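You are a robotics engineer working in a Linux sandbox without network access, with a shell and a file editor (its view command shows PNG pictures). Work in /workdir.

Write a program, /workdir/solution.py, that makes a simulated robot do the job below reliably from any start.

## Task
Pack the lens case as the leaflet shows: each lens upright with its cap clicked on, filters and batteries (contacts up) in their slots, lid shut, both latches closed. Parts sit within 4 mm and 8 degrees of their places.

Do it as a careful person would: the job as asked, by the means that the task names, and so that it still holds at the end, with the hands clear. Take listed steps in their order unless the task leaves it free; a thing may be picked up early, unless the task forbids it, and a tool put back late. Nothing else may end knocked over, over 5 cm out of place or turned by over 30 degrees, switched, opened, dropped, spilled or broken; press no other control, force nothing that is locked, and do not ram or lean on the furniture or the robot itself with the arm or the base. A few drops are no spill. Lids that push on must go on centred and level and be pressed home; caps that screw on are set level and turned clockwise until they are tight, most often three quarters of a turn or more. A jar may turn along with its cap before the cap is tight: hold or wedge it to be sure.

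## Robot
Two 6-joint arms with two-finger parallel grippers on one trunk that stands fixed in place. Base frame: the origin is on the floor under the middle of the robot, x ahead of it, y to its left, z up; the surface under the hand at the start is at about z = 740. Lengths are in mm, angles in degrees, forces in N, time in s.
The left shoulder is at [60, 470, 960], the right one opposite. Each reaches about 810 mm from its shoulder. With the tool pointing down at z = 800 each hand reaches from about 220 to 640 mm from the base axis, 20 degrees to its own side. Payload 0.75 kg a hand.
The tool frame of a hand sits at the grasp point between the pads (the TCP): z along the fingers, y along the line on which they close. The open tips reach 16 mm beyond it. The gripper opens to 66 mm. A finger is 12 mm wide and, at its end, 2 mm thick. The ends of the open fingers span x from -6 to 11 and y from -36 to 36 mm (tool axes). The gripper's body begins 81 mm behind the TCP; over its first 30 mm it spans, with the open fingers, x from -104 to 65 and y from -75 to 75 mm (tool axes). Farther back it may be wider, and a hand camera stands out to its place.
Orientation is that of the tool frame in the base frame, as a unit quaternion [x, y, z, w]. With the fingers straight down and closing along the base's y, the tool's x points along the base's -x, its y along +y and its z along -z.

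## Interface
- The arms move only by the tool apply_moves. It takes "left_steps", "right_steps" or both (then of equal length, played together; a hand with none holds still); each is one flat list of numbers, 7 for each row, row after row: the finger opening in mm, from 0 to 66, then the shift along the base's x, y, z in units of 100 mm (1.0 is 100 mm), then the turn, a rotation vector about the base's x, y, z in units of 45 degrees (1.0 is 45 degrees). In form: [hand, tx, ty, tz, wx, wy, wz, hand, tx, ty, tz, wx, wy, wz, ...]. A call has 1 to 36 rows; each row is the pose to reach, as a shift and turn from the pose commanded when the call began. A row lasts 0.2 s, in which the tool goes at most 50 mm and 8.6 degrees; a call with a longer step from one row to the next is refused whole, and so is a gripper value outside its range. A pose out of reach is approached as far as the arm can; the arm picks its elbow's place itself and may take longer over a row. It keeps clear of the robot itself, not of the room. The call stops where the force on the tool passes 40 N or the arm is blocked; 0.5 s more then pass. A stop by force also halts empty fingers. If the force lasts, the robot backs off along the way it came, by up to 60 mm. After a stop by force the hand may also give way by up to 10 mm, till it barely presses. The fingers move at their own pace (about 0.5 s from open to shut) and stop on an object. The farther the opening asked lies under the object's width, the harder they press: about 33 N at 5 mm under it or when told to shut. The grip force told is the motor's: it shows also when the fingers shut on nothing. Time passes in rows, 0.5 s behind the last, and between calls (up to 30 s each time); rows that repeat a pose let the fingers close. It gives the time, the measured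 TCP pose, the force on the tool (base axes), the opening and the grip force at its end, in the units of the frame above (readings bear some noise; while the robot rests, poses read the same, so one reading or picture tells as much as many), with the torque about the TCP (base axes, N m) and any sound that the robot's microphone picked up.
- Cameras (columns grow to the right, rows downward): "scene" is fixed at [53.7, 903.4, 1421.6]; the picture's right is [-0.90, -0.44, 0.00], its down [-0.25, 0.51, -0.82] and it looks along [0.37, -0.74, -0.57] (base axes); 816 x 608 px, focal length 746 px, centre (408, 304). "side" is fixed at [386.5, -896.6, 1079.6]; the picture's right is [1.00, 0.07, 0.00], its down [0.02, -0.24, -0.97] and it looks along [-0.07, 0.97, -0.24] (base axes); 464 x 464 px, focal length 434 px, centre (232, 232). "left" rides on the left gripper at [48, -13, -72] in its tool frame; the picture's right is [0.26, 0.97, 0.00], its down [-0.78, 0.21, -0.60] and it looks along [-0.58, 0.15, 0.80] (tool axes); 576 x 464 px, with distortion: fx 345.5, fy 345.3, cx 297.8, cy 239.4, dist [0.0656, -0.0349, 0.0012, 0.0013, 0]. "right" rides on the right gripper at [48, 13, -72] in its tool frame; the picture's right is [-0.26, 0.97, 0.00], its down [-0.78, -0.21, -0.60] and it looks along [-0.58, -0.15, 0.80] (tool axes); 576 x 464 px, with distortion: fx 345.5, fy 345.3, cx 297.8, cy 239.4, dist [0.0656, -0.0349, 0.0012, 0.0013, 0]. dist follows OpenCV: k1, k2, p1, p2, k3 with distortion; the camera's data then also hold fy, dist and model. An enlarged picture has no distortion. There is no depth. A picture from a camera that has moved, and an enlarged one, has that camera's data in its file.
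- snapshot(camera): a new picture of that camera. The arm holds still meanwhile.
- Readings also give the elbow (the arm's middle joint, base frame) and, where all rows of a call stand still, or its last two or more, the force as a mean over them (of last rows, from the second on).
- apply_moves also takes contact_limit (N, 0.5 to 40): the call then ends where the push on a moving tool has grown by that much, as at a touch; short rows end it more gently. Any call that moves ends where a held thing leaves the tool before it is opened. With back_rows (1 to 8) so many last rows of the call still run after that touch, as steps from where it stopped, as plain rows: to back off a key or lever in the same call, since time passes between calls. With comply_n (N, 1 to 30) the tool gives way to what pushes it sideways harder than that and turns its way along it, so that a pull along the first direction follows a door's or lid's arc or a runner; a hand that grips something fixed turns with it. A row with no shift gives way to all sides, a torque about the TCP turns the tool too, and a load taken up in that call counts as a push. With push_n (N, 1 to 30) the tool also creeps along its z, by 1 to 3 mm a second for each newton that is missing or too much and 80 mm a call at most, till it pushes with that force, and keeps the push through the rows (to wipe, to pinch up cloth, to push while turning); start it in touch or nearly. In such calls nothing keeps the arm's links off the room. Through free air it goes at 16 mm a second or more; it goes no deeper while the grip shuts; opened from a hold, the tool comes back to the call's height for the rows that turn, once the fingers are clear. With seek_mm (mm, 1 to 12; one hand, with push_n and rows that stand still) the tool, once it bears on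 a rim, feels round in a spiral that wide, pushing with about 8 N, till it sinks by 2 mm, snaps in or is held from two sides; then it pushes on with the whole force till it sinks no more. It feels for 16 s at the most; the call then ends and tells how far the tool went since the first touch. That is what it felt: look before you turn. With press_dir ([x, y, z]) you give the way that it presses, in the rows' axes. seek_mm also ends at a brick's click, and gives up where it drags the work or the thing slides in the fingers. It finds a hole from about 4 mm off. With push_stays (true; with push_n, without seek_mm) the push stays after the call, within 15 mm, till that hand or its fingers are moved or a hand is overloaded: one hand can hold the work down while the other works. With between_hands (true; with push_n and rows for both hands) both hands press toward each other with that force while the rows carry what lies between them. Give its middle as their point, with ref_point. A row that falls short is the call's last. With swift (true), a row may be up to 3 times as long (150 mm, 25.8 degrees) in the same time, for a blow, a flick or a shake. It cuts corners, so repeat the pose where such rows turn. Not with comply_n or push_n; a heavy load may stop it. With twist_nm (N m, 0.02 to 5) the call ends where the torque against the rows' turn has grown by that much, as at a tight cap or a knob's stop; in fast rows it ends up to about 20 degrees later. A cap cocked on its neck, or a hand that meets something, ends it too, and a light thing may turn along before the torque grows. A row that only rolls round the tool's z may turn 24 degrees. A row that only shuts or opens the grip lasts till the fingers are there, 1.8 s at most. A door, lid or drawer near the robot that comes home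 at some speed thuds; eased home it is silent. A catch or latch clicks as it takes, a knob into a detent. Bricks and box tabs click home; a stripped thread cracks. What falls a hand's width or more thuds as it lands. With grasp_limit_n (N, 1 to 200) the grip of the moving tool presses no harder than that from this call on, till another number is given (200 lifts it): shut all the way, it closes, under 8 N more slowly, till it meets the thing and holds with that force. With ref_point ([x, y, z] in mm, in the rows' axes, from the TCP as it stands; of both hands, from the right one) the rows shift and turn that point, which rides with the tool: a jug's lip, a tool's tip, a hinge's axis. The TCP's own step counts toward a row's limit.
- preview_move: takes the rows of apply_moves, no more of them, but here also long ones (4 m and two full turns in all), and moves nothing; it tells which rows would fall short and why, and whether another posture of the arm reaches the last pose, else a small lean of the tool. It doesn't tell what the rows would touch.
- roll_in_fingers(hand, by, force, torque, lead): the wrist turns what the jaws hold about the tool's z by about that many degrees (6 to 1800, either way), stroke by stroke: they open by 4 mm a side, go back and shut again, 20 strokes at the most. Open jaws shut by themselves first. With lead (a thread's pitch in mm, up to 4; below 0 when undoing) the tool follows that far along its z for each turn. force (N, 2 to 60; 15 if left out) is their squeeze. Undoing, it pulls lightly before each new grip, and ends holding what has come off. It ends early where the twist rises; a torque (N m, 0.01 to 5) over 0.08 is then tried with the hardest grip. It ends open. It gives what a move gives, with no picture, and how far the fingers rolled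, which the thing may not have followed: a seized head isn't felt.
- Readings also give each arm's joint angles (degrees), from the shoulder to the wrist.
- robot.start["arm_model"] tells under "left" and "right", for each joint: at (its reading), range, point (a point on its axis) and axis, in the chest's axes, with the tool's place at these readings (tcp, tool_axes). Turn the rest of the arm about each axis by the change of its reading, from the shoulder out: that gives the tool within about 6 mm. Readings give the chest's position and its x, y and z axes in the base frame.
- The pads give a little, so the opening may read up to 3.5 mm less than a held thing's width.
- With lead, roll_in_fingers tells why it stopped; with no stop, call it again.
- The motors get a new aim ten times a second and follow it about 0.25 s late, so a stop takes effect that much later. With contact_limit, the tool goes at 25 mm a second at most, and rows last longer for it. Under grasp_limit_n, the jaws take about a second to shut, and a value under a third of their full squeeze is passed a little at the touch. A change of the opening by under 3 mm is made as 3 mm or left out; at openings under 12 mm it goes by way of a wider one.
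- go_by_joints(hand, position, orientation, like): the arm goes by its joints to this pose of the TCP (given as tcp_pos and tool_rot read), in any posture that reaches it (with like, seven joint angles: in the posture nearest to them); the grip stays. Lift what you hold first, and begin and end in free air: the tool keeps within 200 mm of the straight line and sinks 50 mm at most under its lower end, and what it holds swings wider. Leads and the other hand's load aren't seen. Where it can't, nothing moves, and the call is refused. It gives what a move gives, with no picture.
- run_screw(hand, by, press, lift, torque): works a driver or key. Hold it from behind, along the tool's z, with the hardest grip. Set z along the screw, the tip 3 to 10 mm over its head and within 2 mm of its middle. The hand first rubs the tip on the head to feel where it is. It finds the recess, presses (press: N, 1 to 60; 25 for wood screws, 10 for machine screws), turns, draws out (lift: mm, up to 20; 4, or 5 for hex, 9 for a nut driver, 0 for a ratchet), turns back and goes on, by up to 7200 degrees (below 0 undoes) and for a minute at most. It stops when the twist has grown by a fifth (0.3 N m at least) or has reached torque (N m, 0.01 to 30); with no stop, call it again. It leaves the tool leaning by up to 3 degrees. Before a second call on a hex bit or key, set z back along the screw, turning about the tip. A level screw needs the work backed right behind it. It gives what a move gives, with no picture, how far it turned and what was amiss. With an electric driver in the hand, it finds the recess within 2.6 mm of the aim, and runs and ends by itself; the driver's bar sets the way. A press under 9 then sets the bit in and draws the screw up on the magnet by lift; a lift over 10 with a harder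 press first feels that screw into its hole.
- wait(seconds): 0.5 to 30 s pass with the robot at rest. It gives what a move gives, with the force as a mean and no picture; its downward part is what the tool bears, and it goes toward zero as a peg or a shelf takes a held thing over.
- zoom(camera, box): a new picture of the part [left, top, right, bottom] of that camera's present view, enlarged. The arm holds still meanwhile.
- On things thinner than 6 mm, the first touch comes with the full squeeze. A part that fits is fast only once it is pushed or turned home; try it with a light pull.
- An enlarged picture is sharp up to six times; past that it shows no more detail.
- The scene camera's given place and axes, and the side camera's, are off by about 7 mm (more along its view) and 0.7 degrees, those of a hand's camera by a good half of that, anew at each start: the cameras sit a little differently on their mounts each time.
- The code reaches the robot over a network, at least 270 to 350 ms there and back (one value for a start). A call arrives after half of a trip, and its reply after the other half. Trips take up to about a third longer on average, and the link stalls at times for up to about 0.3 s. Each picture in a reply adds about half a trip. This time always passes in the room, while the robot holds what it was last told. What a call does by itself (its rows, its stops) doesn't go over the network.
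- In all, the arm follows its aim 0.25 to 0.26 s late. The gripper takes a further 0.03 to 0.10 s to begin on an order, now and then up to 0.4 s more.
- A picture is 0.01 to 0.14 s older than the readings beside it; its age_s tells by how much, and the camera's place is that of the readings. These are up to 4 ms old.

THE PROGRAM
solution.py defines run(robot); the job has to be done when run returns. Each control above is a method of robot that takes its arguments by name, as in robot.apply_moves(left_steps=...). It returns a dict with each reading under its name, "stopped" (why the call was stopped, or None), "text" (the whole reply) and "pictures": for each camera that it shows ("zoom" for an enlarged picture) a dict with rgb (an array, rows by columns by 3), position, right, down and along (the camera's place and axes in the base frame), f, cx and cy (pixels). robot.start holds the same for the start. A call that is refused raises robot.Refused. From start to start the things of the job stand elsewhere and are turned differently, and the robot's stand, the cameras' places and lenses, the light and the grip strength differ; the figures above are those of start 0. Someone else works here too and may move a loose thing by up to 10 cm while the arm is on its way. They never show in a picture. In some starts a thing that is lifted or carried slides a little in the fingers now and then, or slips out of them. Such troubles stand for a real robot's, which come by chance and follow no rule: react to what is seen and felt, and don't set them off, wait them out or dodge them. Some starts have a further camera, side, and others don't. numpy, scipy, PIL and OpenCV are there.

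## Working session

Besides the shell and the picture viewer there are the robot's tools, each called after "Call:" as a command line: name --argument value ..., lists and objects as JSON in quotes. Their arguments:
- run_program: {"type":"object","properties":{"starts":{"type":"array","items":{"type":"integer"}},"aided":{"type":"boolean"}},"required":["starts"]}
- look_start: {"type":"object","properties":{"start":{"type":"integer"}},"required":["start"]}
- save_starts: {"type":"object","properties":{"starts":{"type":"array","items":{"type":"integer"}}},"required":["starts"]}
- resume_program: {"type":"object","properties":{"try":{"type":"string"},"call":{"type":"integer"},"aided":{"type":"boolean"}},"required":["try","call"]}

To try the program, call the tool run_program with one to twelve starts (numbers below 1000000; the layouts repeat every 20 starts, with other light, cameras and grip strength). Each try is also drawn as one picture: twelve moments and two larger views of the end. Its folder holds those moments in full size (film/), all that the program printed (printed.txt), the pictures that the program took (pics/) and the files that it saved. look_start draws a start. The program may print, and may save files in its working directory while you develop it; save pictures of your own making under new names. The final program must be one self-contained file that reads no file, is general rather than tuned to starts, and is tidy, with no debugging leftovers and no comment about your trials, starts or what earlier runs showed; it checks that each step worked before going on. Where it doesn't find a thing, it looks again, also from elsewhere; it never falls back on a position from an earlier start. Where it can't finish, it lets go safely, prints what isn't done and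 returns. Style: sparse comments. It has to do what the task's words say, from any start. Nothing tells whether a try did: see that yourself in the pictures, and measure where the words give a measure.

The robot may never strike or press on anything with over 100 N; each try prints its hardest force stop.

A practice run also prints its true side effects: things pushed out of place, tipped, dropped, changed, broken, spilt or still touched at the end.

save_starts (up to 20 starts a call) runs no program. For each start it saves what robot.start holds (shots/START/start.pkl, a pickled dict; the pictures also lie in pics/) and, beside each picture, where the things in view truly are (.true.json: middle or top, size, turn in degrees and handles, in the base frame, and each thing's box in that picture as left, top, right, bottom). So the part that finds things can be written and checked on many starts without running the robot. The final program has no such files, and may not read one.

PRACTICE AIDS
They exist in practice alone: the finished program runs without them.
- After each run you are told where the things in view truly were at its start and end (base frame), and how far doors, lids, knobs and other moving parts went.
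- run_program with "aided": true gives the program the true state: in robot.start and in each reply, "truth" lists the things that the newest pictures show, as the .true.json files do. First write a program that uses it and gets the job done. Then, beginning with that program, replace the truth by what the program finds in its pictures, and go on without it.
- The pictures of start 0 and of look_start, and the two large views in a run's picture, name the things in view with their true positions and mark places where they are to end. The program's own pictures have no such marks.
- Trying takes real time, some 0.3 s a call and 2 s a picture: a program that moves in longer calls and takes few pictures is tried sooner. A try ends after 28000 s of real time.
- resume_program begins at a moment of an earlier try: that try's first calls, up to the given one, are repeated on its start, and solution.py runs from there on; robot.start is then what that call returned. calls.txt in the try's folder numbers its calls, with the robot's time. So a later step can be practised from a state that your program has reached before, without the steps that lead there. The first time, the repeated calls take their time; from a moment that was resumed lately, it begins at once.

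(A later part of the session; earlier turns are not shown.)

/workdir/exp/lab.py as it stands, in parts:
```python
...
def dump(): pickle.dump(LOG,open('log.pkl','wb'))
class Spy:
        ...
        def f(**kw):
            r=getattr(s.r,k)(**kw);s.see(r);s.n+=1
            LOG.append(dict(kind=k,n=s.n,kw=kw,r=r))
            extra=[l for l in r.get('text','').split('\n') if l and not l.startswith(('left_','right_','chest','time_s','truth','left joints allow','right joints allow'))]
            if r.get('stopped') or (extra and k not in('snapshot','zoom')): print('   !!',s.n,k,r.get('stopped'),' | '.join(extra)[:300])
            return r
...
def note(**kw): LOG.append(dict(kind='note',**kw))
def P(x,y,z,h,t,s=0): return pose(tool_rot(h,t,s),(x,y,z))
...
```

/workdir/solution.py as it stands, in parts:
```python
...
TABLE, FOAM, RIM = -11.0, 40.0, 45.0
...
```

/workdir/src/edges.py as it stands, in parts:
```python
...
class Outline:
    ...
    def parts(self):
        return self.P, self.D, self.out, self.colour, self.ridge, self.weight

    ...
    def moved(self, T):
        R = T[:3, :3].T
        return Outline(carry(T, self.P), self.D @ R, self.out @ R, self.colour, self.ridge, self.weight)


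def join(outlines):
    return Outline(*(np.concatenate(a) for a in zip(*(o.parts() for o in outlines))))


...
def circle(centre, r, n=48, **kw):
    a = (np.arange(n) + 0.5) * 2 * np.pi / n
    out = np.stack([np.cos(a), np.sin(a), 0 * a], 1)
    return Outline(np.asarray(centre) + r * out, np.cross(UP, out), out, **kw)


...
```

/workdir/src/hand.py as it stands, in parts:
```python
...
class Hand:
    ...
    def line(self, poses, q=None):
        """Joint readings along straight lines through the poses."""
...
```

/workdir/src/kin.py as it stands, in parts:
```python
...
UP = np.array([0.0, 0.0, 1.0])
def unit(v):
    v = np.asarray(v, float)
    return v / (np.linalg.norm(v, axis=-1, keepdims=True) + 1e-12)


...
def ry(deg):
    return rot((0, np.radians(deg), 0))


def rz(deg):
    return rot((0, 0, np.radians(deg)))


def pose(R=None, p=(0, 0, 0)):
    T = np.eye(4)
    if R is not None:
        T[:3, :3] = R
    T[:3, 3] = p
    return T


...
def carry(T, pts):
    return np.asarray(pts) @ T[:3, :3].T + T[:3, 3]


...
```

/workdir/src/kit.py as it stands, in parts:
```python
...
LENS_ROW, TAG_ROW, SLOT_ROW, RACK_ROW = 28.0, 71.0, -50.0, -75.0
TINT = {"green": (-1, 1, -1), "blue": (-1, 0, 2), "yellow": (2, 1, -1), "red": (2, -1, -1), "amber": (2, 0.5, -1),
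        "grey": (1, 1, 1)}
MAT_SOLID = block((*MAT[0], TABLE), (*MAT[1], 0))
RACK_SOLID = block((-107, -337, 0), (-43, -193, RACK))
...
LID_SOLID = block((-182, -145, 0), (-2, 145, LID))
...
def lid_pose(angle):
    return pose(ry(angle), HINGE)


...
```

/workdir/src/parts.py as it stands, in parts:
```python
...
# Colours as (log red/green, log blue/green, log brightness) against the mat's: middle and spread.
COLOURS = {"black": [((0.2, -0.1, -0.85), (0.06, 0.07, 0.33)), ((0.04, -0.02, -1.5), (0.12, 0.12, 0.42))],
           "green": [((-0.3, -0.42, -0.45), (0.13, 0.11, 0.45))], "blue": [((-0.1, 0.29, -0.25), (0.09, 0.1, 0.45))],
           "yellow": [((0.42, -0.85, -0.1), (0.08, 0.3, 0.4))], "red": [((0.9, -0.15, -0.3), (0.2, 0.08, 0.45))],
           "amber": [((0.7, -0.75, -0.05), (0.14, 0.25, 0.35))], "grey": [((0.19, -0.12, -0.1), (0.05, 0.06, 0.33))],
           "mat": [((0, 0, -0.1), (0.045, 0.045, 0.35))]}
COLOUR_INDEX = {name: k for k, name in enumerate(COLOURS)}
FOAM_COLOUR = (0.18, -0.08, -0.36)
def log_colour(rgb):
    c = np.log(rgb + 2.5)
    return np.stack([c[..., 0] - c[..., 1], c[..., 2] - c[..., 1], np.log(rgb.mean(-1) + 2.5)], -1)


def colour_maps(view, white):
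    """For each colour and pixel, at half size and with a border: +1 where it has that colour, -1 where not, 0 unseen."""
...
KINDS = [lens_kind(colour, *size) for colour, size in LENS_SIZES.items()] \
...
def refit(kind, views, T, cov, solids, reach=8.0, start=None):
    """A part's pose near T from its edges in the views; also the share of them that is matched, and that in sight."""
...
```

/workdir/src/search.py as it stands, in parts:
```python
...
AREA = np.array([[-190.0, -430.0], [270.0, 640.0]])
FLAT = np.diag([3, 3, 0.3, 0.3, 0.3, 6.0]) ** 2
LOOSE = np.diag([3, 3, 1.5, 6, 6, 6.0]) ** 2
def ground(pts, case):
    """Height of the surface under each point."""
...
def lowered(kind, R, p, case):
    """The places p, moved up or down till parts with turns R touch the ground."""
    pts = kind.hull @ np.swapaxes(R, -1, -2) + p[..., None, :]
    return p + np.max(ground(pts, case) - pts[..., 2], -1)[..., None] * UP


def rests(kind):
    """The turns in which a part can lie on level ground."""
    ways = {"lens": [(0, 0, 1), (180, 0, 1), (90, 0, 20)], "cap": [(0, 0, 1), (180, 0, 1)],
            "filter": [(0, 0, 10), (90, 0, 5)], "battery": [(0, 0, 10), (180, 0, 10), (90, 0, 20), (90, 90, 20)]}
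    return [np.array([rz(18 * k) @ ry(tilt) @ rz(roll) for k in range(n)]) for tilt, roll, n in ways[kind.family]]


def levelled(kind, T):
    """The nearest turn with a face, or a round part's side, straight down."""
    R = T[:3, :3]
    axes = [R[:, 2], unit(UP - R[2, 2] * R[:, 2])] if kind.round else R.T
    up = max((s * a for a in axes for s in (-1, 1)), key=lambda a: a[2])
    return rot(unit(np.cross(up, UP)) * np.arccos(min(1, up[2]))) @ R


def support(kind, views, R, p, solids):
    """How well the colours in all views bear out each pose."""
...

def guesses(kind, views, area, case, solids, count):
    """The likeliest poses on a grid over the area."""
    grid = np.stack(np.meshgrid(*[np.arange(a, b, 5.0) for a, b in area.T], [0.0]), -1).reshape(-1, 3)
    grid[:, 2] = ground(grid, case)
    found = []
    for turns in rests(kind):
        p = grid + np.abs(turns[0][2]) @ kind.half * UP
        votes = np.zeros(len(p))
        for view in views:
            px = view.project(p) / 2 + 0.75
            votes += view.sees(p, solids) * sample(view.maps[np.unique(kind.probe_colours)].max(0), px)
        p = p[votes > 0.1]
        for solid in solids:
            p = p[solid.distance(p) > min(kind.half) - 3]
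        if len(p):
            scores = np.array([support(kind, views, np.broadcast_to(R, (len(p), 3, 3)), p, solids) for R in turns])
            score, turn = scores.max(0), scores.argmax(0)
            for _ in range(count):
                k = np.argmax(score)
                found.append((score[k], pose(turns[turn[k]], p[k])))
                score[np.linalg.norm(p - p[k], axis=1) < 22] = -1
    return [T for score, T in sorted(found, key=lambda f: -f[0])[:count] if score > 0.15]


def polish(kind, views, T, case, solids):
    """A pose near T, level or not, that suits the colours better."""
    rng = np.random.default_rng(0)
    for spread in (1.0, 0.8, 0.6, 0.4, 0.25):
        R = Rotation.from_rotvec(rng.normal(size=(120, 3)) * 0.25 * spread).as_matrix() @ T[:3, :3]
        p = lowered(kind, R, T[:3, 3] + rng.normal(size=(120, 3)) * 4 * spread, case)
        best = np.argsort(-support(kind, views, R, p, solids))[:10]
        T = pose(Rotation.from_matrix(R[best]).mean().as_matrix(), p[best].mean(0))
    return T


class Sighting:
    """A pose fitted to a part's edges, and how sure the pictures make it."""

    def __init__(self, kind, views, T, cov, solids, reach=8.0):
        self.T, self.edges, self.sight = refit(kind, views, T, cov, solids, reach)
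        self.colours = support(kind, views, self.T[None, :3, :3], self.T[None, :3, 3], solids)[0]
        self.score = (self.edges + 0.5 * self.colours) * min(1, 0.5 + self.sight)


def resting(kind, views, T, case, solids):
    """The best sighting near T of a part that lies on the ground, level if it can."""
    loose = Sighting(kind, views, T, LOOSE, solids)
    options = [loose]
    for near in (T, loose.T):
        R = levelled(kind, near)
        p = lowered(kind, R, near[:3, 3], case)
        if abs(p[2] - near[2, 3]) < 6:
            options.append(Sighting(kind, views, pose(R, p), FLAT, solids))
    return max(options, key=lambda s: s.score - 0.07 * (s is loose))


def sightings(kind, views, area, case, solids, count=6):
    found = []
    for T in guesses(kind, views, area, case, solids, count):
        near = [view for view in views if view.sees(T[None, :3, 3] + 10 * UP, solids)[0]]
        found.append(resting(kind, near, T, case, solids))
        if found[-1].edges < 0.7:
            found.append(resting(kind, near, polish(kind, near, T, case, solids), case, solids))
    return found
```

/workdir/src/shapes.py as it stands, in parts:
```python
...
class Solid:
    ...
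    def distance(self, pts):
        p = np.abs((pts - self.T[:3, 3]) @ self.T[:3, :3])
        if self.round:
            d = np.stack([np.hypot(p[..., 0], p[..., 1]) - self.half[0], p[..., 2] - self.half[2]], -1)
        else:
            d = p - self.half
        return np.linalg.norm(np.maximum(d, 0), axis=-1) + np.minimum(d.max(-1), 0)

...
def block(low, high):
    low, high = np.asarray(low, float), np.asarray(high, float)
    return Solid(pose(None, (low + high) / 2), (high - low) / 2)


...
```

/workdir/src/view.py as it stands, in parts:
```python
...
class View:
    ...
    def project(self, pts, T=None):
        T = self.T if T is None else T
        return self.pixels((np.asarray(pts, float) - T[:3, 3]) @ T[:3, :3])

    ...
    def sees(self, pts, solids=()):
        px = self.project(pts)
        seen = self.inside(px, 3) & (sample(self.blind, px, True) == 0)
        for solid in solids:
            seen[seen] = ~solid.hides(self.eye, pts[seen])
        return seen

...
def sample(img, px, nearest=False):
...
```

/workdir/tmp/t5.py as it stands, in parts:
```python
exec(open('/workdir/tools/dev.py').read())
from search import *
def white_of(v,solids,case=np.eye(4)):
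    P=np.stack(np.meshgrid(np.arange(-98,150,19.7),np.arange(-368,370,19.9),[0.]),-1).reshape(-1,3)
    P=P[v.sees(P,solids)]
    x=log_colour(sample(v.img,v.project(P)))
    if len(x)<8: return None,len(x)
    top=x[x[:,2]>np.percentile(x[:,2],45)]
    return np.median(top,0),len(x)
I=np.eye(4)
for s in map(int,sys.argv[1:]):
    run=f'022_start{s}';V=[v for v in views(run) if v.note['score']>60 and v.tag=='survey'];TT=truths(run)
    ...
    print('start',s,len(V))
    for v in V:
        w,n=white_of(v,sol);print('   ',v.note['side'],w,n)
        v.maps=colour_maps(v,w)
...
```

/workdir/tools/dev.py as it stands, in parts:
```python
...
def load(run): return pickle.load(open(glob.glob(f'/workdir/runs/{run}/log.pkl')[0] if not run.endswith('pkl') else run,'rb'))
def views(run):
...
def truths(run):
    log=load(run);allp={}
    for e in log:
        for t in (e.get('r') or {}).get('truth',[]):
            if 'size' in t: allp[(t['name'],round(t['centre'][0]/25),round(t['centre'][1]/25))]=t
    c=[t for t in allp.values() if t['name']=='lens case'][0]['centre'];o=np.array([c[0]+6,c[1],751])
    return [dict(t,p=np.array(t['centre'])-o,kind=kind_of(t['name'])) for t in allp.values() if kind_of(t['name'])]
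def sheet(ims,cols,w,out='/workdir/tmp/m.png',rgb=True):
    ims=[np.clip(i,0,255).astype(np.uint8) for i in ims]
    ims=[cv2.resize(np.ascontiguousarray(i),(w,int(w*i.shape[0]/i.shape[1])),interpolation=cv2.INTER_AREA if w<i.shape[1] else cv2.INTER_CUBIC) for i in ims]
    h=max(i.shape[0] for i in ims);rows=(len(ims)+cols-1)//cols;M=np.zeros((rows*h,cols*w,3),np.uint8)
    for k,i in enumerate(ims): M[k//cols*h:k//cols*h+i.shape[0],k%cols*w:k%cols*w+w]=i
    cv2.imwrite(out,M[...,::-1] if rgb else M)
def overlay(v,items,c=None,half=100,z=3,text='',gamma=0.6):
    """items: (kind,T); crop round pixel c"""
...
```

View /workdir/tmp/m.png

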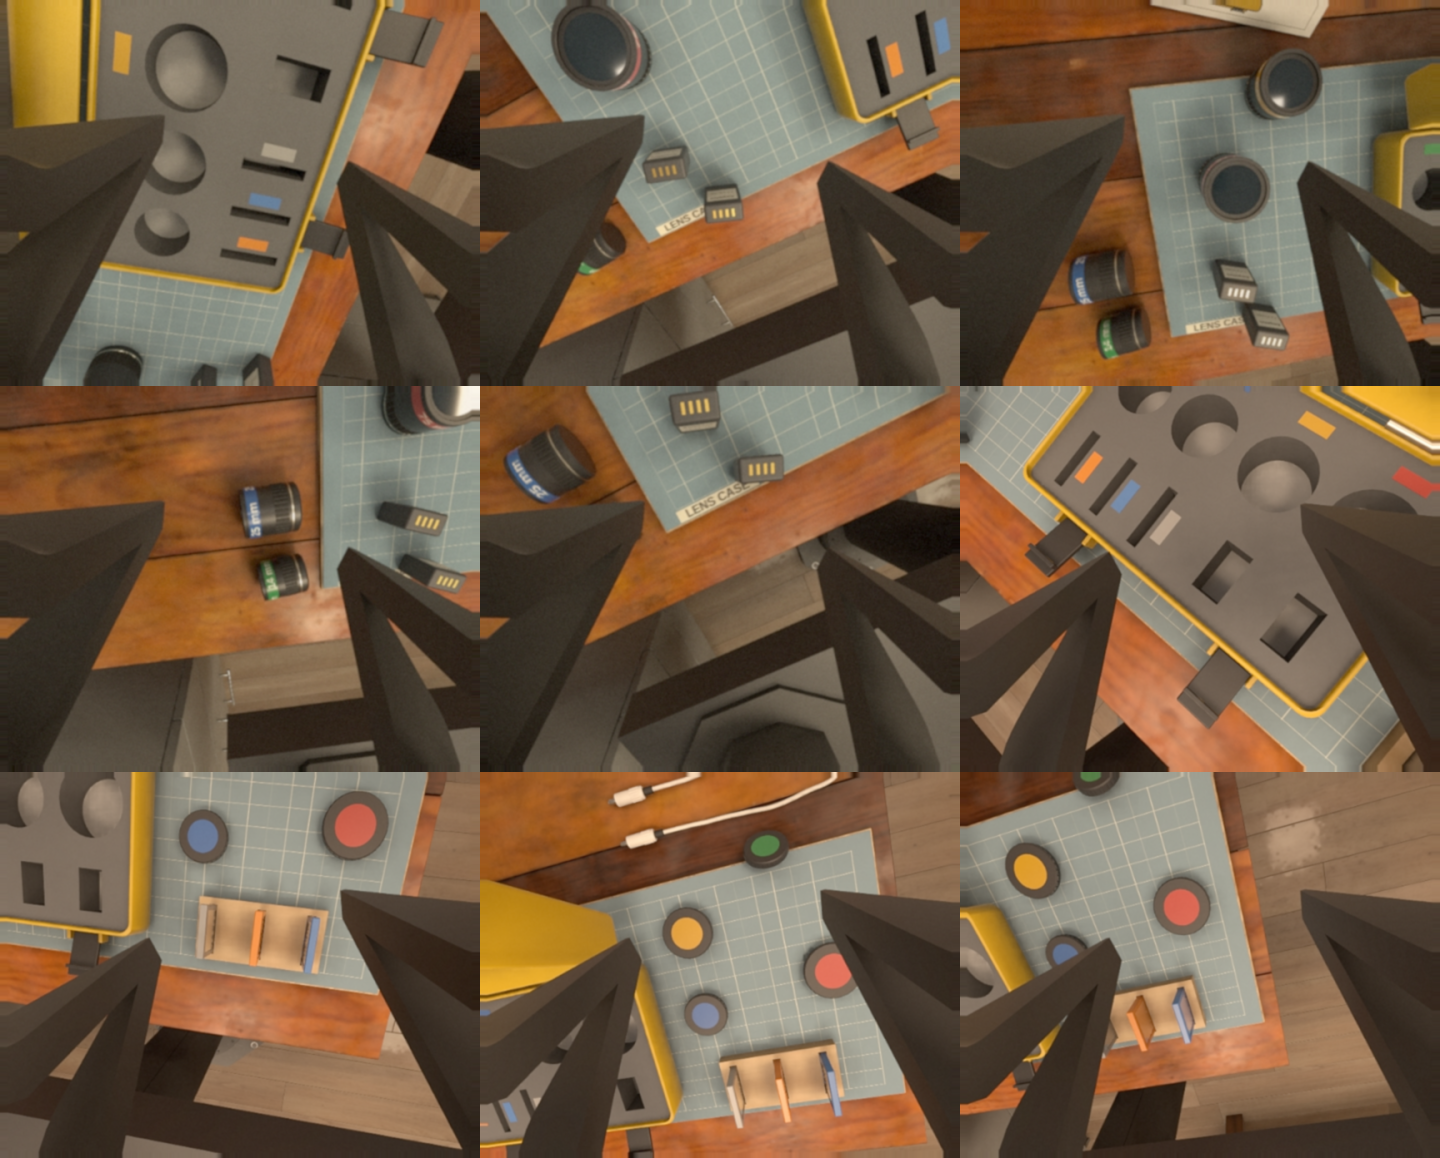

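```bash
cd /workdir; python3 - <<'E'
s=open('src/search.py').read()
a=s.index('def guesses');b=s.index('def polish')
s=s[:a]+'''def grid_over(area, case, step=5.0):
    grid = np.stack(np.meshgrid(*[np.arange(a, b, step) for a, b in area.T], [0.0]), -1).reshape(-1, 3)
    return grid + ground(grid, case)[:, None] * UP


def guesses(kind, views, grid, solids, count):
    """The likeliest poses on a grid of points of the ground."""
    found = []
    for turns in rests(kind):
        p = grid + np.abs(turns[0][2]) @ kind.half * UP
        votes = sum(view.sees(p, solids) * sample(view.maps[np.unique(kind.probe_colours)].max(0), view.project(p) / 2 + 0.75)
                    for view in views)
        p = p[votes > 0.1]
        for solid in solids:
            p = p[solid.distance(p) > min(kind.half) - 3]
        if len(p):
            scores = np.array([support(kind, views, np.broadcast_to(R, (len(p), 3, 3)), p, solids) for R in turns])
            score, turn = scores.max(0) - 0.1 * (turns[0][2, 2] < -0.5), scores.argmax(0)
            for _ in range(count):
                k = np.argmax(score)
                found.append((score[k], pose(turns[turn[k]], p[k])))
                score[np.linalg.norm(p - p[k], axis=1) < 22] = -1
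    return [T for score, T in sorted(found, key=lambda f: -f[0])[:count] if score > 0.1]


'''+s[b:]
a=s.index('class Sighting')
s=s[:a]+'''class Sighting:
    """A pose fitted to a part's edges, and how sure the pictures make it."""
    SURE = 0.72

    def __init__(self, kind, views, T, cov, solids, reach=8.0):
        self.T, self.edges, self.sight = refit(kind, views, T, cov, solids, reach)
        self.kind, self.solid = kind, kind.solid.moved(self.T)
        self.colours = support(kind, views, self.T[None, :3, :3], self.T[None, :3, 3], solids)[0]
        self.score = (self.edges + 0.5 * self.colours) * min(1, 0.5 + self.sight)

    def clashes(self, solid):
        return solid.distance(carry(self.T, self.kind.hull)).min() < -5 or solid.distance(self.T[:3, 3]) < 0


def resting(kind, views, T, case, solids):
    """The best sighting near T of a part that lies on the ground; one that leans needs something to lean on."""
    loose = Sighting(kind, views, T, LOOSE, solids)
    hull = carry(loose.T, kind.hull)
    heights = ground(hull, case)
    propped = any(abs(s.distance(hull).min()) < 3 for s in solids)
    gap = np.min(hull[:, 2] - heights)
    loose.score -= 0.07 + 0.3 * (np.ptp(heights) == 0 and not propped) + 0.04 * np.clip(abs(gap) - 2.5, 0, 4 if propped else 20)
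    options = [loose]
    for near in (T, loose.T):
        R = levelled(kind, near)
        p = lowered(kind, R, near[:3, 3], case)
        if abs(p[2] - near[2, 3]) < 6:
            options.append(Sighting(kind, views, pose(R, p), FLAT, solids))
    for option in options:
        option.score -= 0.2 * (option.T[2, 2] < -0.5 and kind.family != "filter")
    return max(options, key=lambda s: s.score)


def sightings(kind, views, grid, case, solids, count):
    found = []
    for T in guesses(kind, views, grid, solids, count):
        near = [view for view in views if view.sees(T[None, :3, 3] + 10 * UP, solids)[0]]
        found.append(resting(kind, near, T, case, solids))
        if found[-1].edges < 0.75:
            found.append(resting(kind, near, polish(kind, near, T, case, solids), case, solids))
    return found


def identify(kinds, views, grid, case, solids, hints=()):
    """Sightings of as many of the kinds as can be found; the surest come first and rule out their places."""
    left, found, solids = list(kinds), [], list(solids)
    while left:
        pool = [s for kind in dict.fromkeys(left) for s in sightings(kind, views, grid, case, solids, 5)] + list(hints)
        pool = [s for s in pool if s.kind in left and not any(s.clashes(f.solid) for f in found)]
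        bar = max(Sighting.SURE, max([s.score for s in pool], default=0) - 0.35)
        before = len(found)
        for s in sorted(pool, key=lambda s: -s.score):
            if s.score >= bar and s.kind in left and not any(s.clashes(f.solid) for f in found):
                found.append(s)
                solids.append(s.solid)
                left.remove(s.kind)
        if len(found) == before:
            break
    return found
'''
open('src/search.py','w').write(s)
s=open('tmp/t5.py').read()
a=s.index("    for v in V:\n        w,n")
s=s[:a]+'''    for v in V: v.maps=colour_maps(v,white_of(v,sol)[0])
    g=grid_over(AREA,I);g=g[g[:,2]<30];t0=time.time()
    hints=[Sighting(k,V,pose(rz(90),(RACK_ROW,y,27)),np.diag([1,1,.5,1,1,1.])**2,sol) for k in KINDS[8:11] for y in RACK_SLOTS]
    F=identify(KINDS,V,g,I,sol,hints)
    def who(f):
        t=min(TT,key=lambda t:np.linalg.norm(t['p']-f.T[:3,3]));d=np.linalg.norm(t['p']-f.T[:3,3])
        return f"{f.kind.colour[:2]}{f.kind.family[0]}"+('' if t['kind'] is f.kind and d<2 else ' WRONG '+t['name']+str(f.T[:3,3].round()))+f" d{d:.1f}"+(f" t{np.degrees(np.arccos(f.T[2,2])):.0f}/{t['tilt']}" if t['tilt'] else '')
    print(len(F),'%.0fs'%(time.time()-t0),' | '.join(f"{who(f)} e{f.edges:.2f} c{f.colours:.2f}" for f in F))
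    print('  missing',[(t['name'],t['p'],t['tilt']) for t in TT if all(np.linalg.norm(t['p']-f.T[:3,3])>5 for f in F)])
    print('  rack',[round(h.score,2) for h in hints])
'''
open('tmp/t5.py','w').write(s)
E
python3 tmp/t5.py 7 11 6 16 17 8
```

```text
start 7 9
11 11s rec d0.8 e0.96 c0.89 | blc d0.7 e0.96 c0.80 | yec d0.7 e0.98 c0.65 | b d0.2 e0.90 c0.67 | b d0.3 e0.89 c0.56 | rel d0.2 e0.83 c0.61 | yel d0.3 e0.78 c0.52 | amf d0.9 e0.83 c0.35 | blf d0.5 e0.85 c0.23 | grf d0.3 e0.88 c0.13 | bll d0.9 t90/89 e0.78 c0.17
  missing [('wide lens', array([-98., 448.,  11.]), 89), ('wide lens cap', array([ 169., -298.,    4.]), 38)]
  rack [np.float64(0.72), np.float64(1.0), np.float64(0.63), np.float64(0.74), np.float64(0.69), np.float64(0.96), np.float64(0.94), np.float64(0.68), np.float64(0.72)]
start 11 9
13 13s rec d0.7 e0.95 c0.88 | blc d0.8 e0.93 c0.84 | yec d0.5 e0.85 c0.75 | yel d0.2 e0.89 c0.58 | b d0.5 t90/90 e0.81 c0.48 | b d0.2 e0.94 c0.48 | rel d0.2 e0.77 c0.41 | blf d0.4 e0.85 c0.23 | grc d0.7 e0.51 c0.88 | bll d0.9 t19/19 e0.80 c0.42 | amf d0.4 e0.79 c0.24 | grl d0.1 e0.69 c0.44 | grf d0.4 e0.81 c0.15
  missing []
  rack [np.float64(0.63), np.float64(0.91), np.float64(0.64), np.float64(0.66), np.float64(0.64), np.float64(0.97), np.float64(0.88), np.float64(0.64), np.float64(0.71)]
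start 6 9
12 14s rec d0.8 e0.97 c0.90 | yec d0.7 e0.97 c0.87 | blc d0.9 e0.96 c0.86 | b d0.3 e0.90 c0.68 | yel d0.3 e0.79 c0.55 | rel d0.3 e0.78 c0.47 | amf d0.7 e0.80 c0.41 | blf d0.4 e0.85 c0.25 | grl d0.2 e0.62 c0.63 | grf d0.6 e0.83 c0.16 | grc d1.0 e0.44 c0.86 | bll d0.2 e0.67 c0.35
  missing [('camera battery', array([-177.,  293.,    8.]), 90)]
  rack [np.float64(0.64), np.float64(1.01), np.float64(0.64), np.float64(0.68), np.float64(0.66), np.float64(0.97), np.float64(0.91), np.float64(0.65), np.float64(0.69)]
start 16 9
12 12s blc d0.8 e0.95 c0.88 | rec d0.7 e0.92 c0.80 | b d0.1 e0.92 c0.69 | yec d0.7 e0.89 c0.73 | b d0.2 e0.95 c0.58 | rel d0.3 e0.85 c0.56 | bll d0.2 e0.81 c0.64 | yel d0.2 e0.80 c0.49 | blf d0.4 e0.87 c0.17 | amf d0.4 e0.77 c0.38 | grc d0.9 e0.51 c0.79 | grf d0.4 e0.83 c0.07
  missing [('wide lens', array([-174.,  182.,   11.]), 90)]
  rack [np.float64(0.66), np.float64(0.96), np.float64(0.65), np.float64(0.69), np.float64(0.62), np.float64(0.96), np.float64(0.87), np.float64(0.61), np.float64(0.71)]
start 17 9
13 12s yec d0.8 e0.97 c0.89 | rec d0.7 e0.95 c0.90 | b d0.1 e0.94 c0.74 | b d0.2 e0.90 c0.74 | blc d0.8 e0.84 c0.82 | amf d0.5 e0.76 c0.47 | bll d0.2 e0.74 c0.50 | rel d0.2 e0.73 c0.51 | yel d0.8 t19/19 e0.77 c0.51 | blf d0.4 e0.84 c0.19 | grc d0.9 e0.49 c0.76 | grl WRONG wide lens[ 69. 420.  20.] d2.3 t22/19 e0.66 c0.44 | grf d0.4 e0.73 c0.14
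  missing []
  rack [np.float64(0.54), np.float64(0.99), np.float64(0.64), np.float64(0.57), np.float64(0.62), np.float64(0.94), np.float64(0.8), np.float64(0.59), np.float64(0.7)]
start 8 9
12 15s blc d0.8 e0.96 c0.91 | rec d0.8 e0.92 c0.88 | yec d0.7 e0.84 c0.85 | b d0.1 e0.92 c0.54 | bll d0.2 e0.87 c0.62 | rel d0.1 e0.83 c0.51 | b d0.2 e0.94 c0.37 | yel d0.3 e0.79 c0.54 | blf d0.4 e0.83 c0.22 | amf d0.3 e0.78 c0.25 | grf d0.2 e0.73 c0.18 | grl d0.5 t90/90 e0.61 c0.28
  missing [('wide lens cap', array([ 178., -361.,    1.]), 23)]
  rack [np.float64(0.56), np.float64(0.9), np.float64(0.63), np.float64(0.59), np.float64(0.61), np.float64(0.94), np.float64(0.82), np.float64(0.6), np.float64(0.69)]
```

```bash
cd /workdir; python3 - <<'E'
s=open('/workdir/tmp/t5.py').read()
open('/workdir/tools/dev.py','a').write('from search import *\n'+s[s.index('def white_of'):s.index('for s in map')])
E
cat > tmp/t7.py <<'E'
exec(open('/workdir/tools/dev.py').read())
sol=[block((-90,-145,0),(90,145,RIM)),RACK_SOLID,LID_SOLID.moved(lid_pose(100))]
ims=[]
for s,name in ((7,'wide lens'),(7,'wide lens cap'),(6,'camera battery'),(16,'wide lens'),(8,'wide lens cap'),(6,'wide lens cap')):
    run=f'022_start{s}';V=[v for v in views(run) if v.note['score']>60 and v.tag=='survey'];TT=truths(run)
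    t=max([t for t in TT if t['name']==name],key=lambda t:t['tilt']);k=t['kind']
    for v in V: v.maps=colour_maps(v,white_of(v,sol)[0])
    vs=[v for v in V if v.sees(t['p'][None]+10*UP,sol)[0]]
    R=np.array([rz(a)@ry(t['tilt'])@rz(r) for a in range(0,360,5) for r in (0,90)]);sc=support(k,vs,R,np.tile(t['p'],(len(R),1)),sol)
    f=Sighting(k,vs,pose(R[sc.argmax()],t['p']),LOOSE,sol);g=resting(k,vs,f.T,I,sol)
    print(s,name,t['size'],len(vs),'sup %.2f'%sc.max(),'e%.2f c%.2f sight %.2f'%(f.edges,f.colours,f.sight),f.T[:3,3]-t['p'],'rest %.2f'%g.score)
    v=vs[0];c=v.project(t['p']);ims.append(overlay(v,[(k,f.T)],c,50,3))
    m=cv2.resize(v.maps[0,1:-1,1:-1],None,fx=2,fy=2);m2=cv2.resize(v.maps[1,1:-1,1:-1],None,fx=2,fy=2)
    ims.append(cv2.getRectSubPix(np.uint8(np.clip(np.dstack([m,np.maximum(m,m2),m])*100+120,0,255)),(101,101),tuple(map(float,c))))
sheet(ims,6,240)
E
python3 tmp/t7.py
```

```text
7 wide lens [44.0, 44.0, 50.0] 3 sup 0.25 e0.41 c0.19 sight 2.42 [ 0.66 -0.3  -0.43] rest 0.65
7 wide lens cap [44.0, 44.0, 11.0] 1 sup 0.23 e0.51 c0.22 sight 1.00 [ 0.07  0.34 -0.05] rest 0.56
6 camera battery [21.0, 38.0, 56.0] 3 sup 0.30 e0.83 c0.25 sight 2.81 [0.94 0.59 0.63] rest 0.95
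16 wide lens [44.0, 44.0, 50.0] 3 sup 0.20 e0.57 c0.19 sight 2.61 [ 0.43  0.28 -0.2 ] rest 0.66
8 wide lens cap [44.0, 44.0, 11.0] 0 sup 0.00 e0.00 c0.00 sight 0.00 [0. 0. 0.] rest 0.00Traceback (most recent call last):
  File "/workdir/tmp/t7.py", line 12, in <module>
    v=vs[0];c=v.project(t['p']);ims.append(overlay(v,[(k,f.T)],c,50,3))
      ~~^^^
IndexError: list index out of range
```

View /workdir/tmp/m.png

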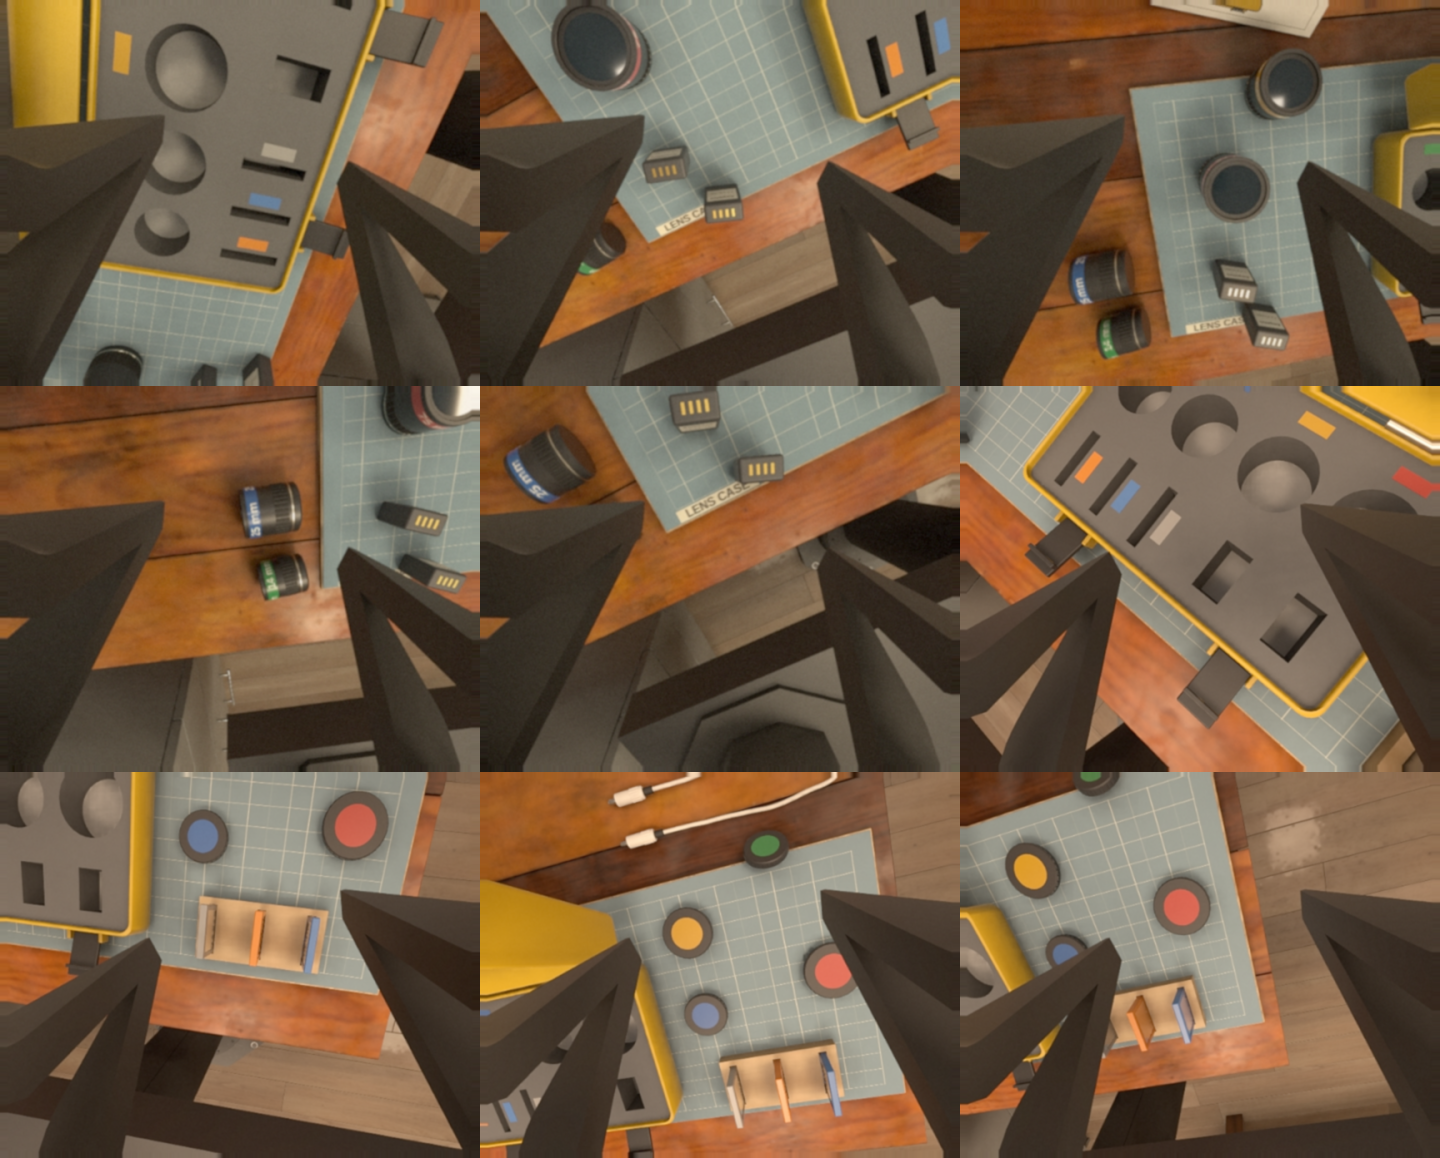

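```bash
cd /workdir; sed -i "s/(8,'wide lens cap'),/(7,'normal lens'),/" tmp/t7.py; python3 tmp/t7.py | tail -2
```

```text
7 normal lens [49.0, 49.0, 56.0] 3 sup 0.27 e0.78 c0.26 sight 3.00 [ 0.69 -0.69 -0.03] rest 0.92
6 wide lens cap [44.0, 44.0, 11.0] 2 sup 0.87 e0.44 c0.86 sight 1.86 [-0.79  0.39  0.43] rest 0.87
```

View /workdir/tmp/m.png

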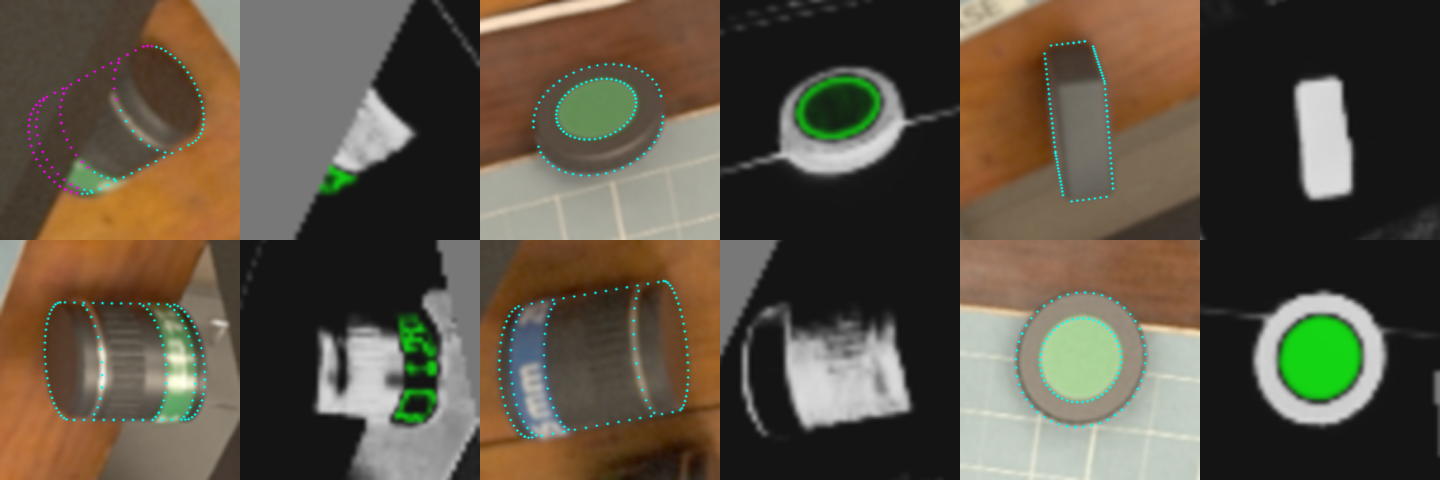

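```bash
cd /workdir; sed -i 's/TINT = {"green": (-1, 1, -1), "blue": (-1, 0, 2), "yellow": (2, 1, -1), "red": (2, -1, -1), "amber": (2, 0.5, -1),/TINT = {"green": (-0.3, 1, -0.3), "blue": (-0.3, 0.2, 1), "yellow": (1, 0.6, -0.3), "red": (1, -0.2, -0.2), "amber": (1, 0.3, -0.4),/' src/kit.py
cat > tmp/t8.py <<'E'
exec(open('/workdir/tools/dev.py').read())
import collections
sol=[block((-90,-145,0),(90,145,RIM)),RACK_SOLID,LID_SOLID.moved(lid_pose(100))]
S=collections.defaultdict(list);names=list(COLOURS);POSES={}
for s in (7,11,6,16,17,8):
    run=f'022_start{s}';V=[v for v in views(run) if v.note['score']>60];TT=truths(run)
    for side in ('left','right'):
        ws=[white_of(v,sol) for v in V if v.note['side']==side]
        w=np.median([w for w,n in ws if n>30],0)
        for v in V:
            if v.note['side']==side:
                w1,n=white_of(v,sol);v.white=w1 if n>30 else w;v.ok=n>30;v.maps=colour_maps(v,v.white)
    V=[v for v in V if v.ok];F=[]
    for t in TT:
        k=t['kind'];vs=[v for v in V if v.sees(t['p'][None]+10*UP,sol)[0]]
        if not vs: continue
        if t['tilt']:
            R=np.array([rz(a)@ry(t['tilt'])@rz(r) for a in range(0,360,5) for r in (0,90)]);sc=support(k,vs,R,np.tile(t['p'],(len(R),1)),sol);R=R[sc.argmax()]
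        else: R=rz(t['yaw'])
        F.append(Sighting(k,vs,pose(R,t['p']),LOOSE if t['tilt'] else FLAT,sol))
    POSES[s]=[(KINDS.index(f.kind),f.T) for f in F]
    print(s,[round(f.edges,2) for f in F])
    for v in V:
        for f in F:
            k=f.kind;n=len(k.facing);P=carry(f.T,k.probes[:n]);N=unit(k.facing)@f.T[:3,:3].T
            ok=(np.sum(N*unit(v.eye-P),1)>0.3)&v.sees(P,sol+[g.solid for g in F if g is not f])
            x=log_colour(sample(v.img,v.project(P[ok])))-v.white
            for c,xx in zip(k.probe_colours[:n][ok],x): S[names[c]+('_f' if k.family=='filter' else '_b' if k.family=='battery' and names[c]=='grey' else '_t' if f.T[2,3]<f.kind.half[2]-1 and c==0 else '')].append(xx)
        g=grid_over(np.array([[-180,-410],[200,600.]]),I,15.);g=g[g[:,2]<0];g=g[(g[:,0]<170)|(g[:,1]<100)]
        g=g[v.sees(g,sol+[f.solid for f in F]+[MAT_SOLID])];S['wood']+=list(log_colour(sample(v.img,v.project(g)))-v.white)
pickle.dump((dict(S),POSES),open('tmp/colours2.pkl','wb'))
E
python3 tmp/t8.py; cat > tmp/t9.py <<'E'
exec(open('/workdir/tools/dev.py').read())
S,_=pickle.load(open('tmp/colours2.pkl','rb'))
col={'wood':(140,80,30),'black':(0,0,0),'black_t':(255,0,255),'green':(0,170,0),'blue':(0,0,255),'blue_f':(0,200,255),'yellow':(230,200,0),'red':(255,0,0),'amber_f':(255,140,0),'grey_f':(130,130,130),'grey_b':(180,180,220)}
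ims=[]
for j,lo,hi in ((1,-1.8,0.8),(2,-2.8,0.8)):
    im=np.full((560,700,3),255,np.uint8)
    for t in np.arange(-0.5,1.6,0.25): x=int((t+0.8)/2.4*700);cv2.line(im,(x,0),(x,560),(225,)*3);cv2.putText(im,'%g'%t,(x,555),0,0.4,(0,0,0))
    for t in np.arange(-2.5,0.8,0.5): y=int((hi-t)/(hi-lo)*560);cv2.line(im,(0,y),(700,y),(225,)*3);cv2.putText(im,'%g'%t,(2,y),0,0.4,(0,0,0))
    for n,c in col.items():
        a=np.array(S[n]);a=a[::max(1,len(a)//2500)]
        for p in a: cv2.circle(im,(int((p[0]+0.8)/2.4*700),int((hi-p[j])/(hi-lo)*560)),1 if n not in('wood','black') else 0,c,-1)
    ims.append(im)
sheet(ims,2,700)
E
python3 tmp/t9.py
```

```text
7 [np.float64(0.75), np.float64(0.75), np.float64(0.82), np.float64(0.8), np.float64(0.81), np.float64(0.88), np.float64(0.81), np.float64(0.89), np.float64(0.88), np.float64(0.92), np.float64(0.96), np.float64(0.97), np.float64(0.95)]
11 [np.float64(0.81), np.float64(0.77), np.float64(0.88), np.float64(0.8), np.float64(0.8), np.float64(0.84), np.float64(0.83), np.float64(0.81), np.float64(0.93), np.float64(0.98), np.float64(0.92), np.float64(0.79), np.float64(0.96)]
6 [np.float64(0.75), np.float64(0.7), np.float64(0.78), np.float64(0.78), np.float64(0.78), np.float64(0.86), np.float64(0.8), np.float64(0.9), np.float64(0.51), np.float64(0.89), np.float64(0.96), np.float64(0.97), np.float64(0.95)]
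16 [np.float64(0.78), np.float64(0.71), np.float64(0.76), np.float64(0.85), np.float64(0.76), np.float64(0.87), np.float64(0.78), np.float64(0.94), np.float64(0.91), np.float64(0.88), np.float64(0.95), np.float64(0.88), np.float64(0.92)]
17 [np.float64(0.73), np.float64(0.72), np.float64(0.74), np.float64(0.78), np.float64(0.78), np.float64(0.84), np.float64(0.72), np.float64(0.91), np.float64(0.91), np.float64(0.89), np.float64(0.87), np.float64(0.95), np.float64(0.96)]
8 [np.float64(0.83), np.float64(0.86), np.float64(0.75), np.float64(0.82), np.float64(0.78), np.float64(0.84), np.float64(0.75), np.float64(0.91), np.float64(0.91), np.float64(0.72), np.float64(0.96), np.float64(0.89), np.float64(0.93)]
```

View /workdir/tmp/m.png

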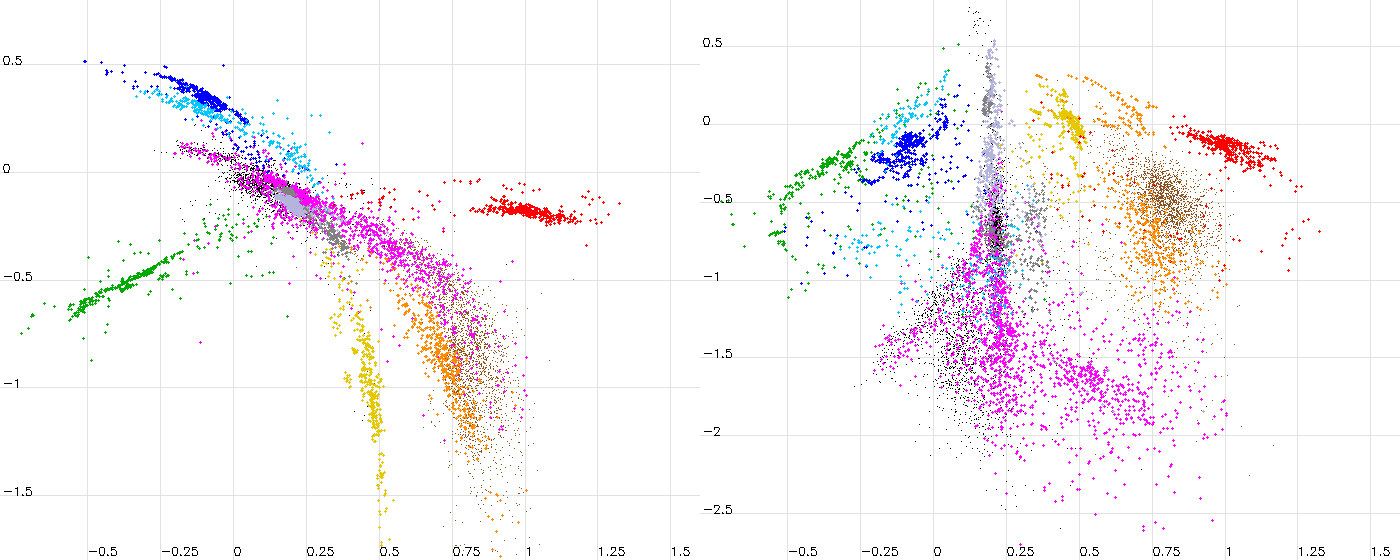

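```bash
cd /workdir; python3 - <<'E'
s=open('src/parts.py').read()
a=s.index('COLOURS = {');b=s.index('COLOUR_INDEX')
s=s[:a]+'''COLOURS = {"black": [((0.2, -0.1, -0.95), (0.06, 0.07, 0.38)), ((0.04, -0.02, -1.5), (0.13, 0.12, 0.42)),
                     ((0.43, -0.27, -1.75), (0.15, 0.12, 0.28))],
           "green": [((-0.25, -0.4, -0.3), (0.13, 0.11, 0.4)), ((-0.5, -0.6, -0.65), (0.13, 0.12, 0.45))],
           "blue": [((-0.06, 0.28, -0.3), (0.1, 0.09, 0.5)), ((-0.25, 0.38, -0.7), (0.13, 0.11, 0.45))],
           "yellow": [((0.43, -0.95, -0.15), (0.07, 0.35, 0.45))], "red": [((0.95, -0.16, -0.35), (0.22, 0.08, 0.5))],
           "amber": [((0.7, -0.85, -0.35), (0.1, 0.27, 0.5))],
           "grey": [((0.19, -0.13, -0.2), (0.05, 0.06, 0.42)), ((0.33, -0.3, -0.65), (0.05, 0.06, 0.25))],
           "mat": [((0, 0, -0.1), (0.045, 0.045, 0.35))]}
'''+s[b:]
open('src/parts.py','w').write(s)
s=open('tmp/t5.py').read()
s=s.replace("[round(h.score,2) for h in hints]","np.array([h.score for h in hints])").replace("' | '.join(f\"{who(f)} e{f.edges:.2f} c{f.colours:.2f}\" for f in F)","' | '.join(f\"{who(f)} {f.score:.2f}\" for f in F)")
open('tmp/t5.py','w').write(s)
E
python3 tmp/t5.py 7 11 6 16 17 8
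```

```text
start 7 9
13 10s rec d0.8 1.40 | blc d0.7 1.39 | yec d0.7 1.36 | b d0.2 1.24 | grc d1.3 t37/38 1.21 | b d0.3 1.18 | rel d0.2 1.14 | yel d0.3 1.07 | grf d0.3 1.07 | amf d0.9 1.05 | grl d0.8 t90/89 1.03 | blf d0.5 1.00 | bll d0.9 t91/89 0.98
  missing []
  rack [0.71 1.05 0.65 0.74 0.69 1.   1.07 0.63 0.76]
start 11 9
13 12s grc d0.7 1.41 | rec d0.7 1.39 | blc d0.8 1.34 | b d0.2 1.25 | yel d0.2 1.17 | yec d0.5 1.17 | b d0.5 t90/90 1.16 | grf d0.4 1.08 | grl d0.2 1.03 | bll d0.9 t19/19 1.03 | rel d0.2 1.03 | blf d0.4 0.99 | amf d0.4 0.97
  missing []
  rack [0.62 0.97 0.65 0.66 0.64 0.99 1.08 0.59 0.79]
start 6 9
13 11s rec d0.8 1.42 | yec d0.7 1.39 | blc d0.9 1.38 | grc d0.7 1.33 | b d0.3 1.24 | b d0.9 t90/90 1.12 | yel d0.3 1.07 | grf d0.6 1.06 | rel d0.3 1.05 | grl d0.2 1.04 | amf d0.7 1.02 | blf d0.4 0.98 | bll d0.2 0.87
  missing []
  rack [0.62 1.02 0.65 0.68 0.66 0.98 1.06 0.59 0.7 ]
start 16 9
13 10s blc d0.8 1.39 | rec d0.7 1.32 | grc d0.6 1.31 | b d0.2 1.28 | b d0.1 1.27 | yec d0.7 1.26 | bll d0.2 1.15 | rel d0.3 1.13 | yel d0.2 1.07 | grf d0.4 1.05 | amf d0.4 1.01 | blf d0.4 0.98 | grl d0.3 t90/90 0.95
  missing []
  rack [0.65 1.01 0.66 0.69 0.62 0.98 1.05 0.57 0.78]
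start 17 9
13 14s yec d0.8 1.41 | rec d0.7 1.40 | grc d0.8 1.33 | b d0.1 1.31 | b d0.2 1.28 | blc d0.8 1.22 | amf d0.5 1.02 | bll d0.3 1.00 | grf d0.4 1.00 | yel d0.8 t19/19 0.99 | grl d0.9 t20/19 0.99 | rel d0.2 0.98 | blf d0.4 0.96
  missing []
  rack [0.55 1.02 0.65 0.57 0.62 0.96 1.   0.55 0.77]
start 8 9
12 10s blc d0.8 1.40 | rec d0.8 1.36 | yec d0.7 1.25 | b d0.1 1.23 | b d0.2 1.18 | bll d0.2 1.18 | grl d0.5 t90/90 1.14 | rel d0.1 1.09 | yel d0.3 1.08 | grf d0.2 1.00 | amf d0.3 0.97 | blf d0.4 0.96
  missing [('wide lens cap', array([ 178., -361.,    1.]), 23)]
  rack [0.54 0.97 0.64 0.59 0.61 0.96 1.   0.54 0.75]
```

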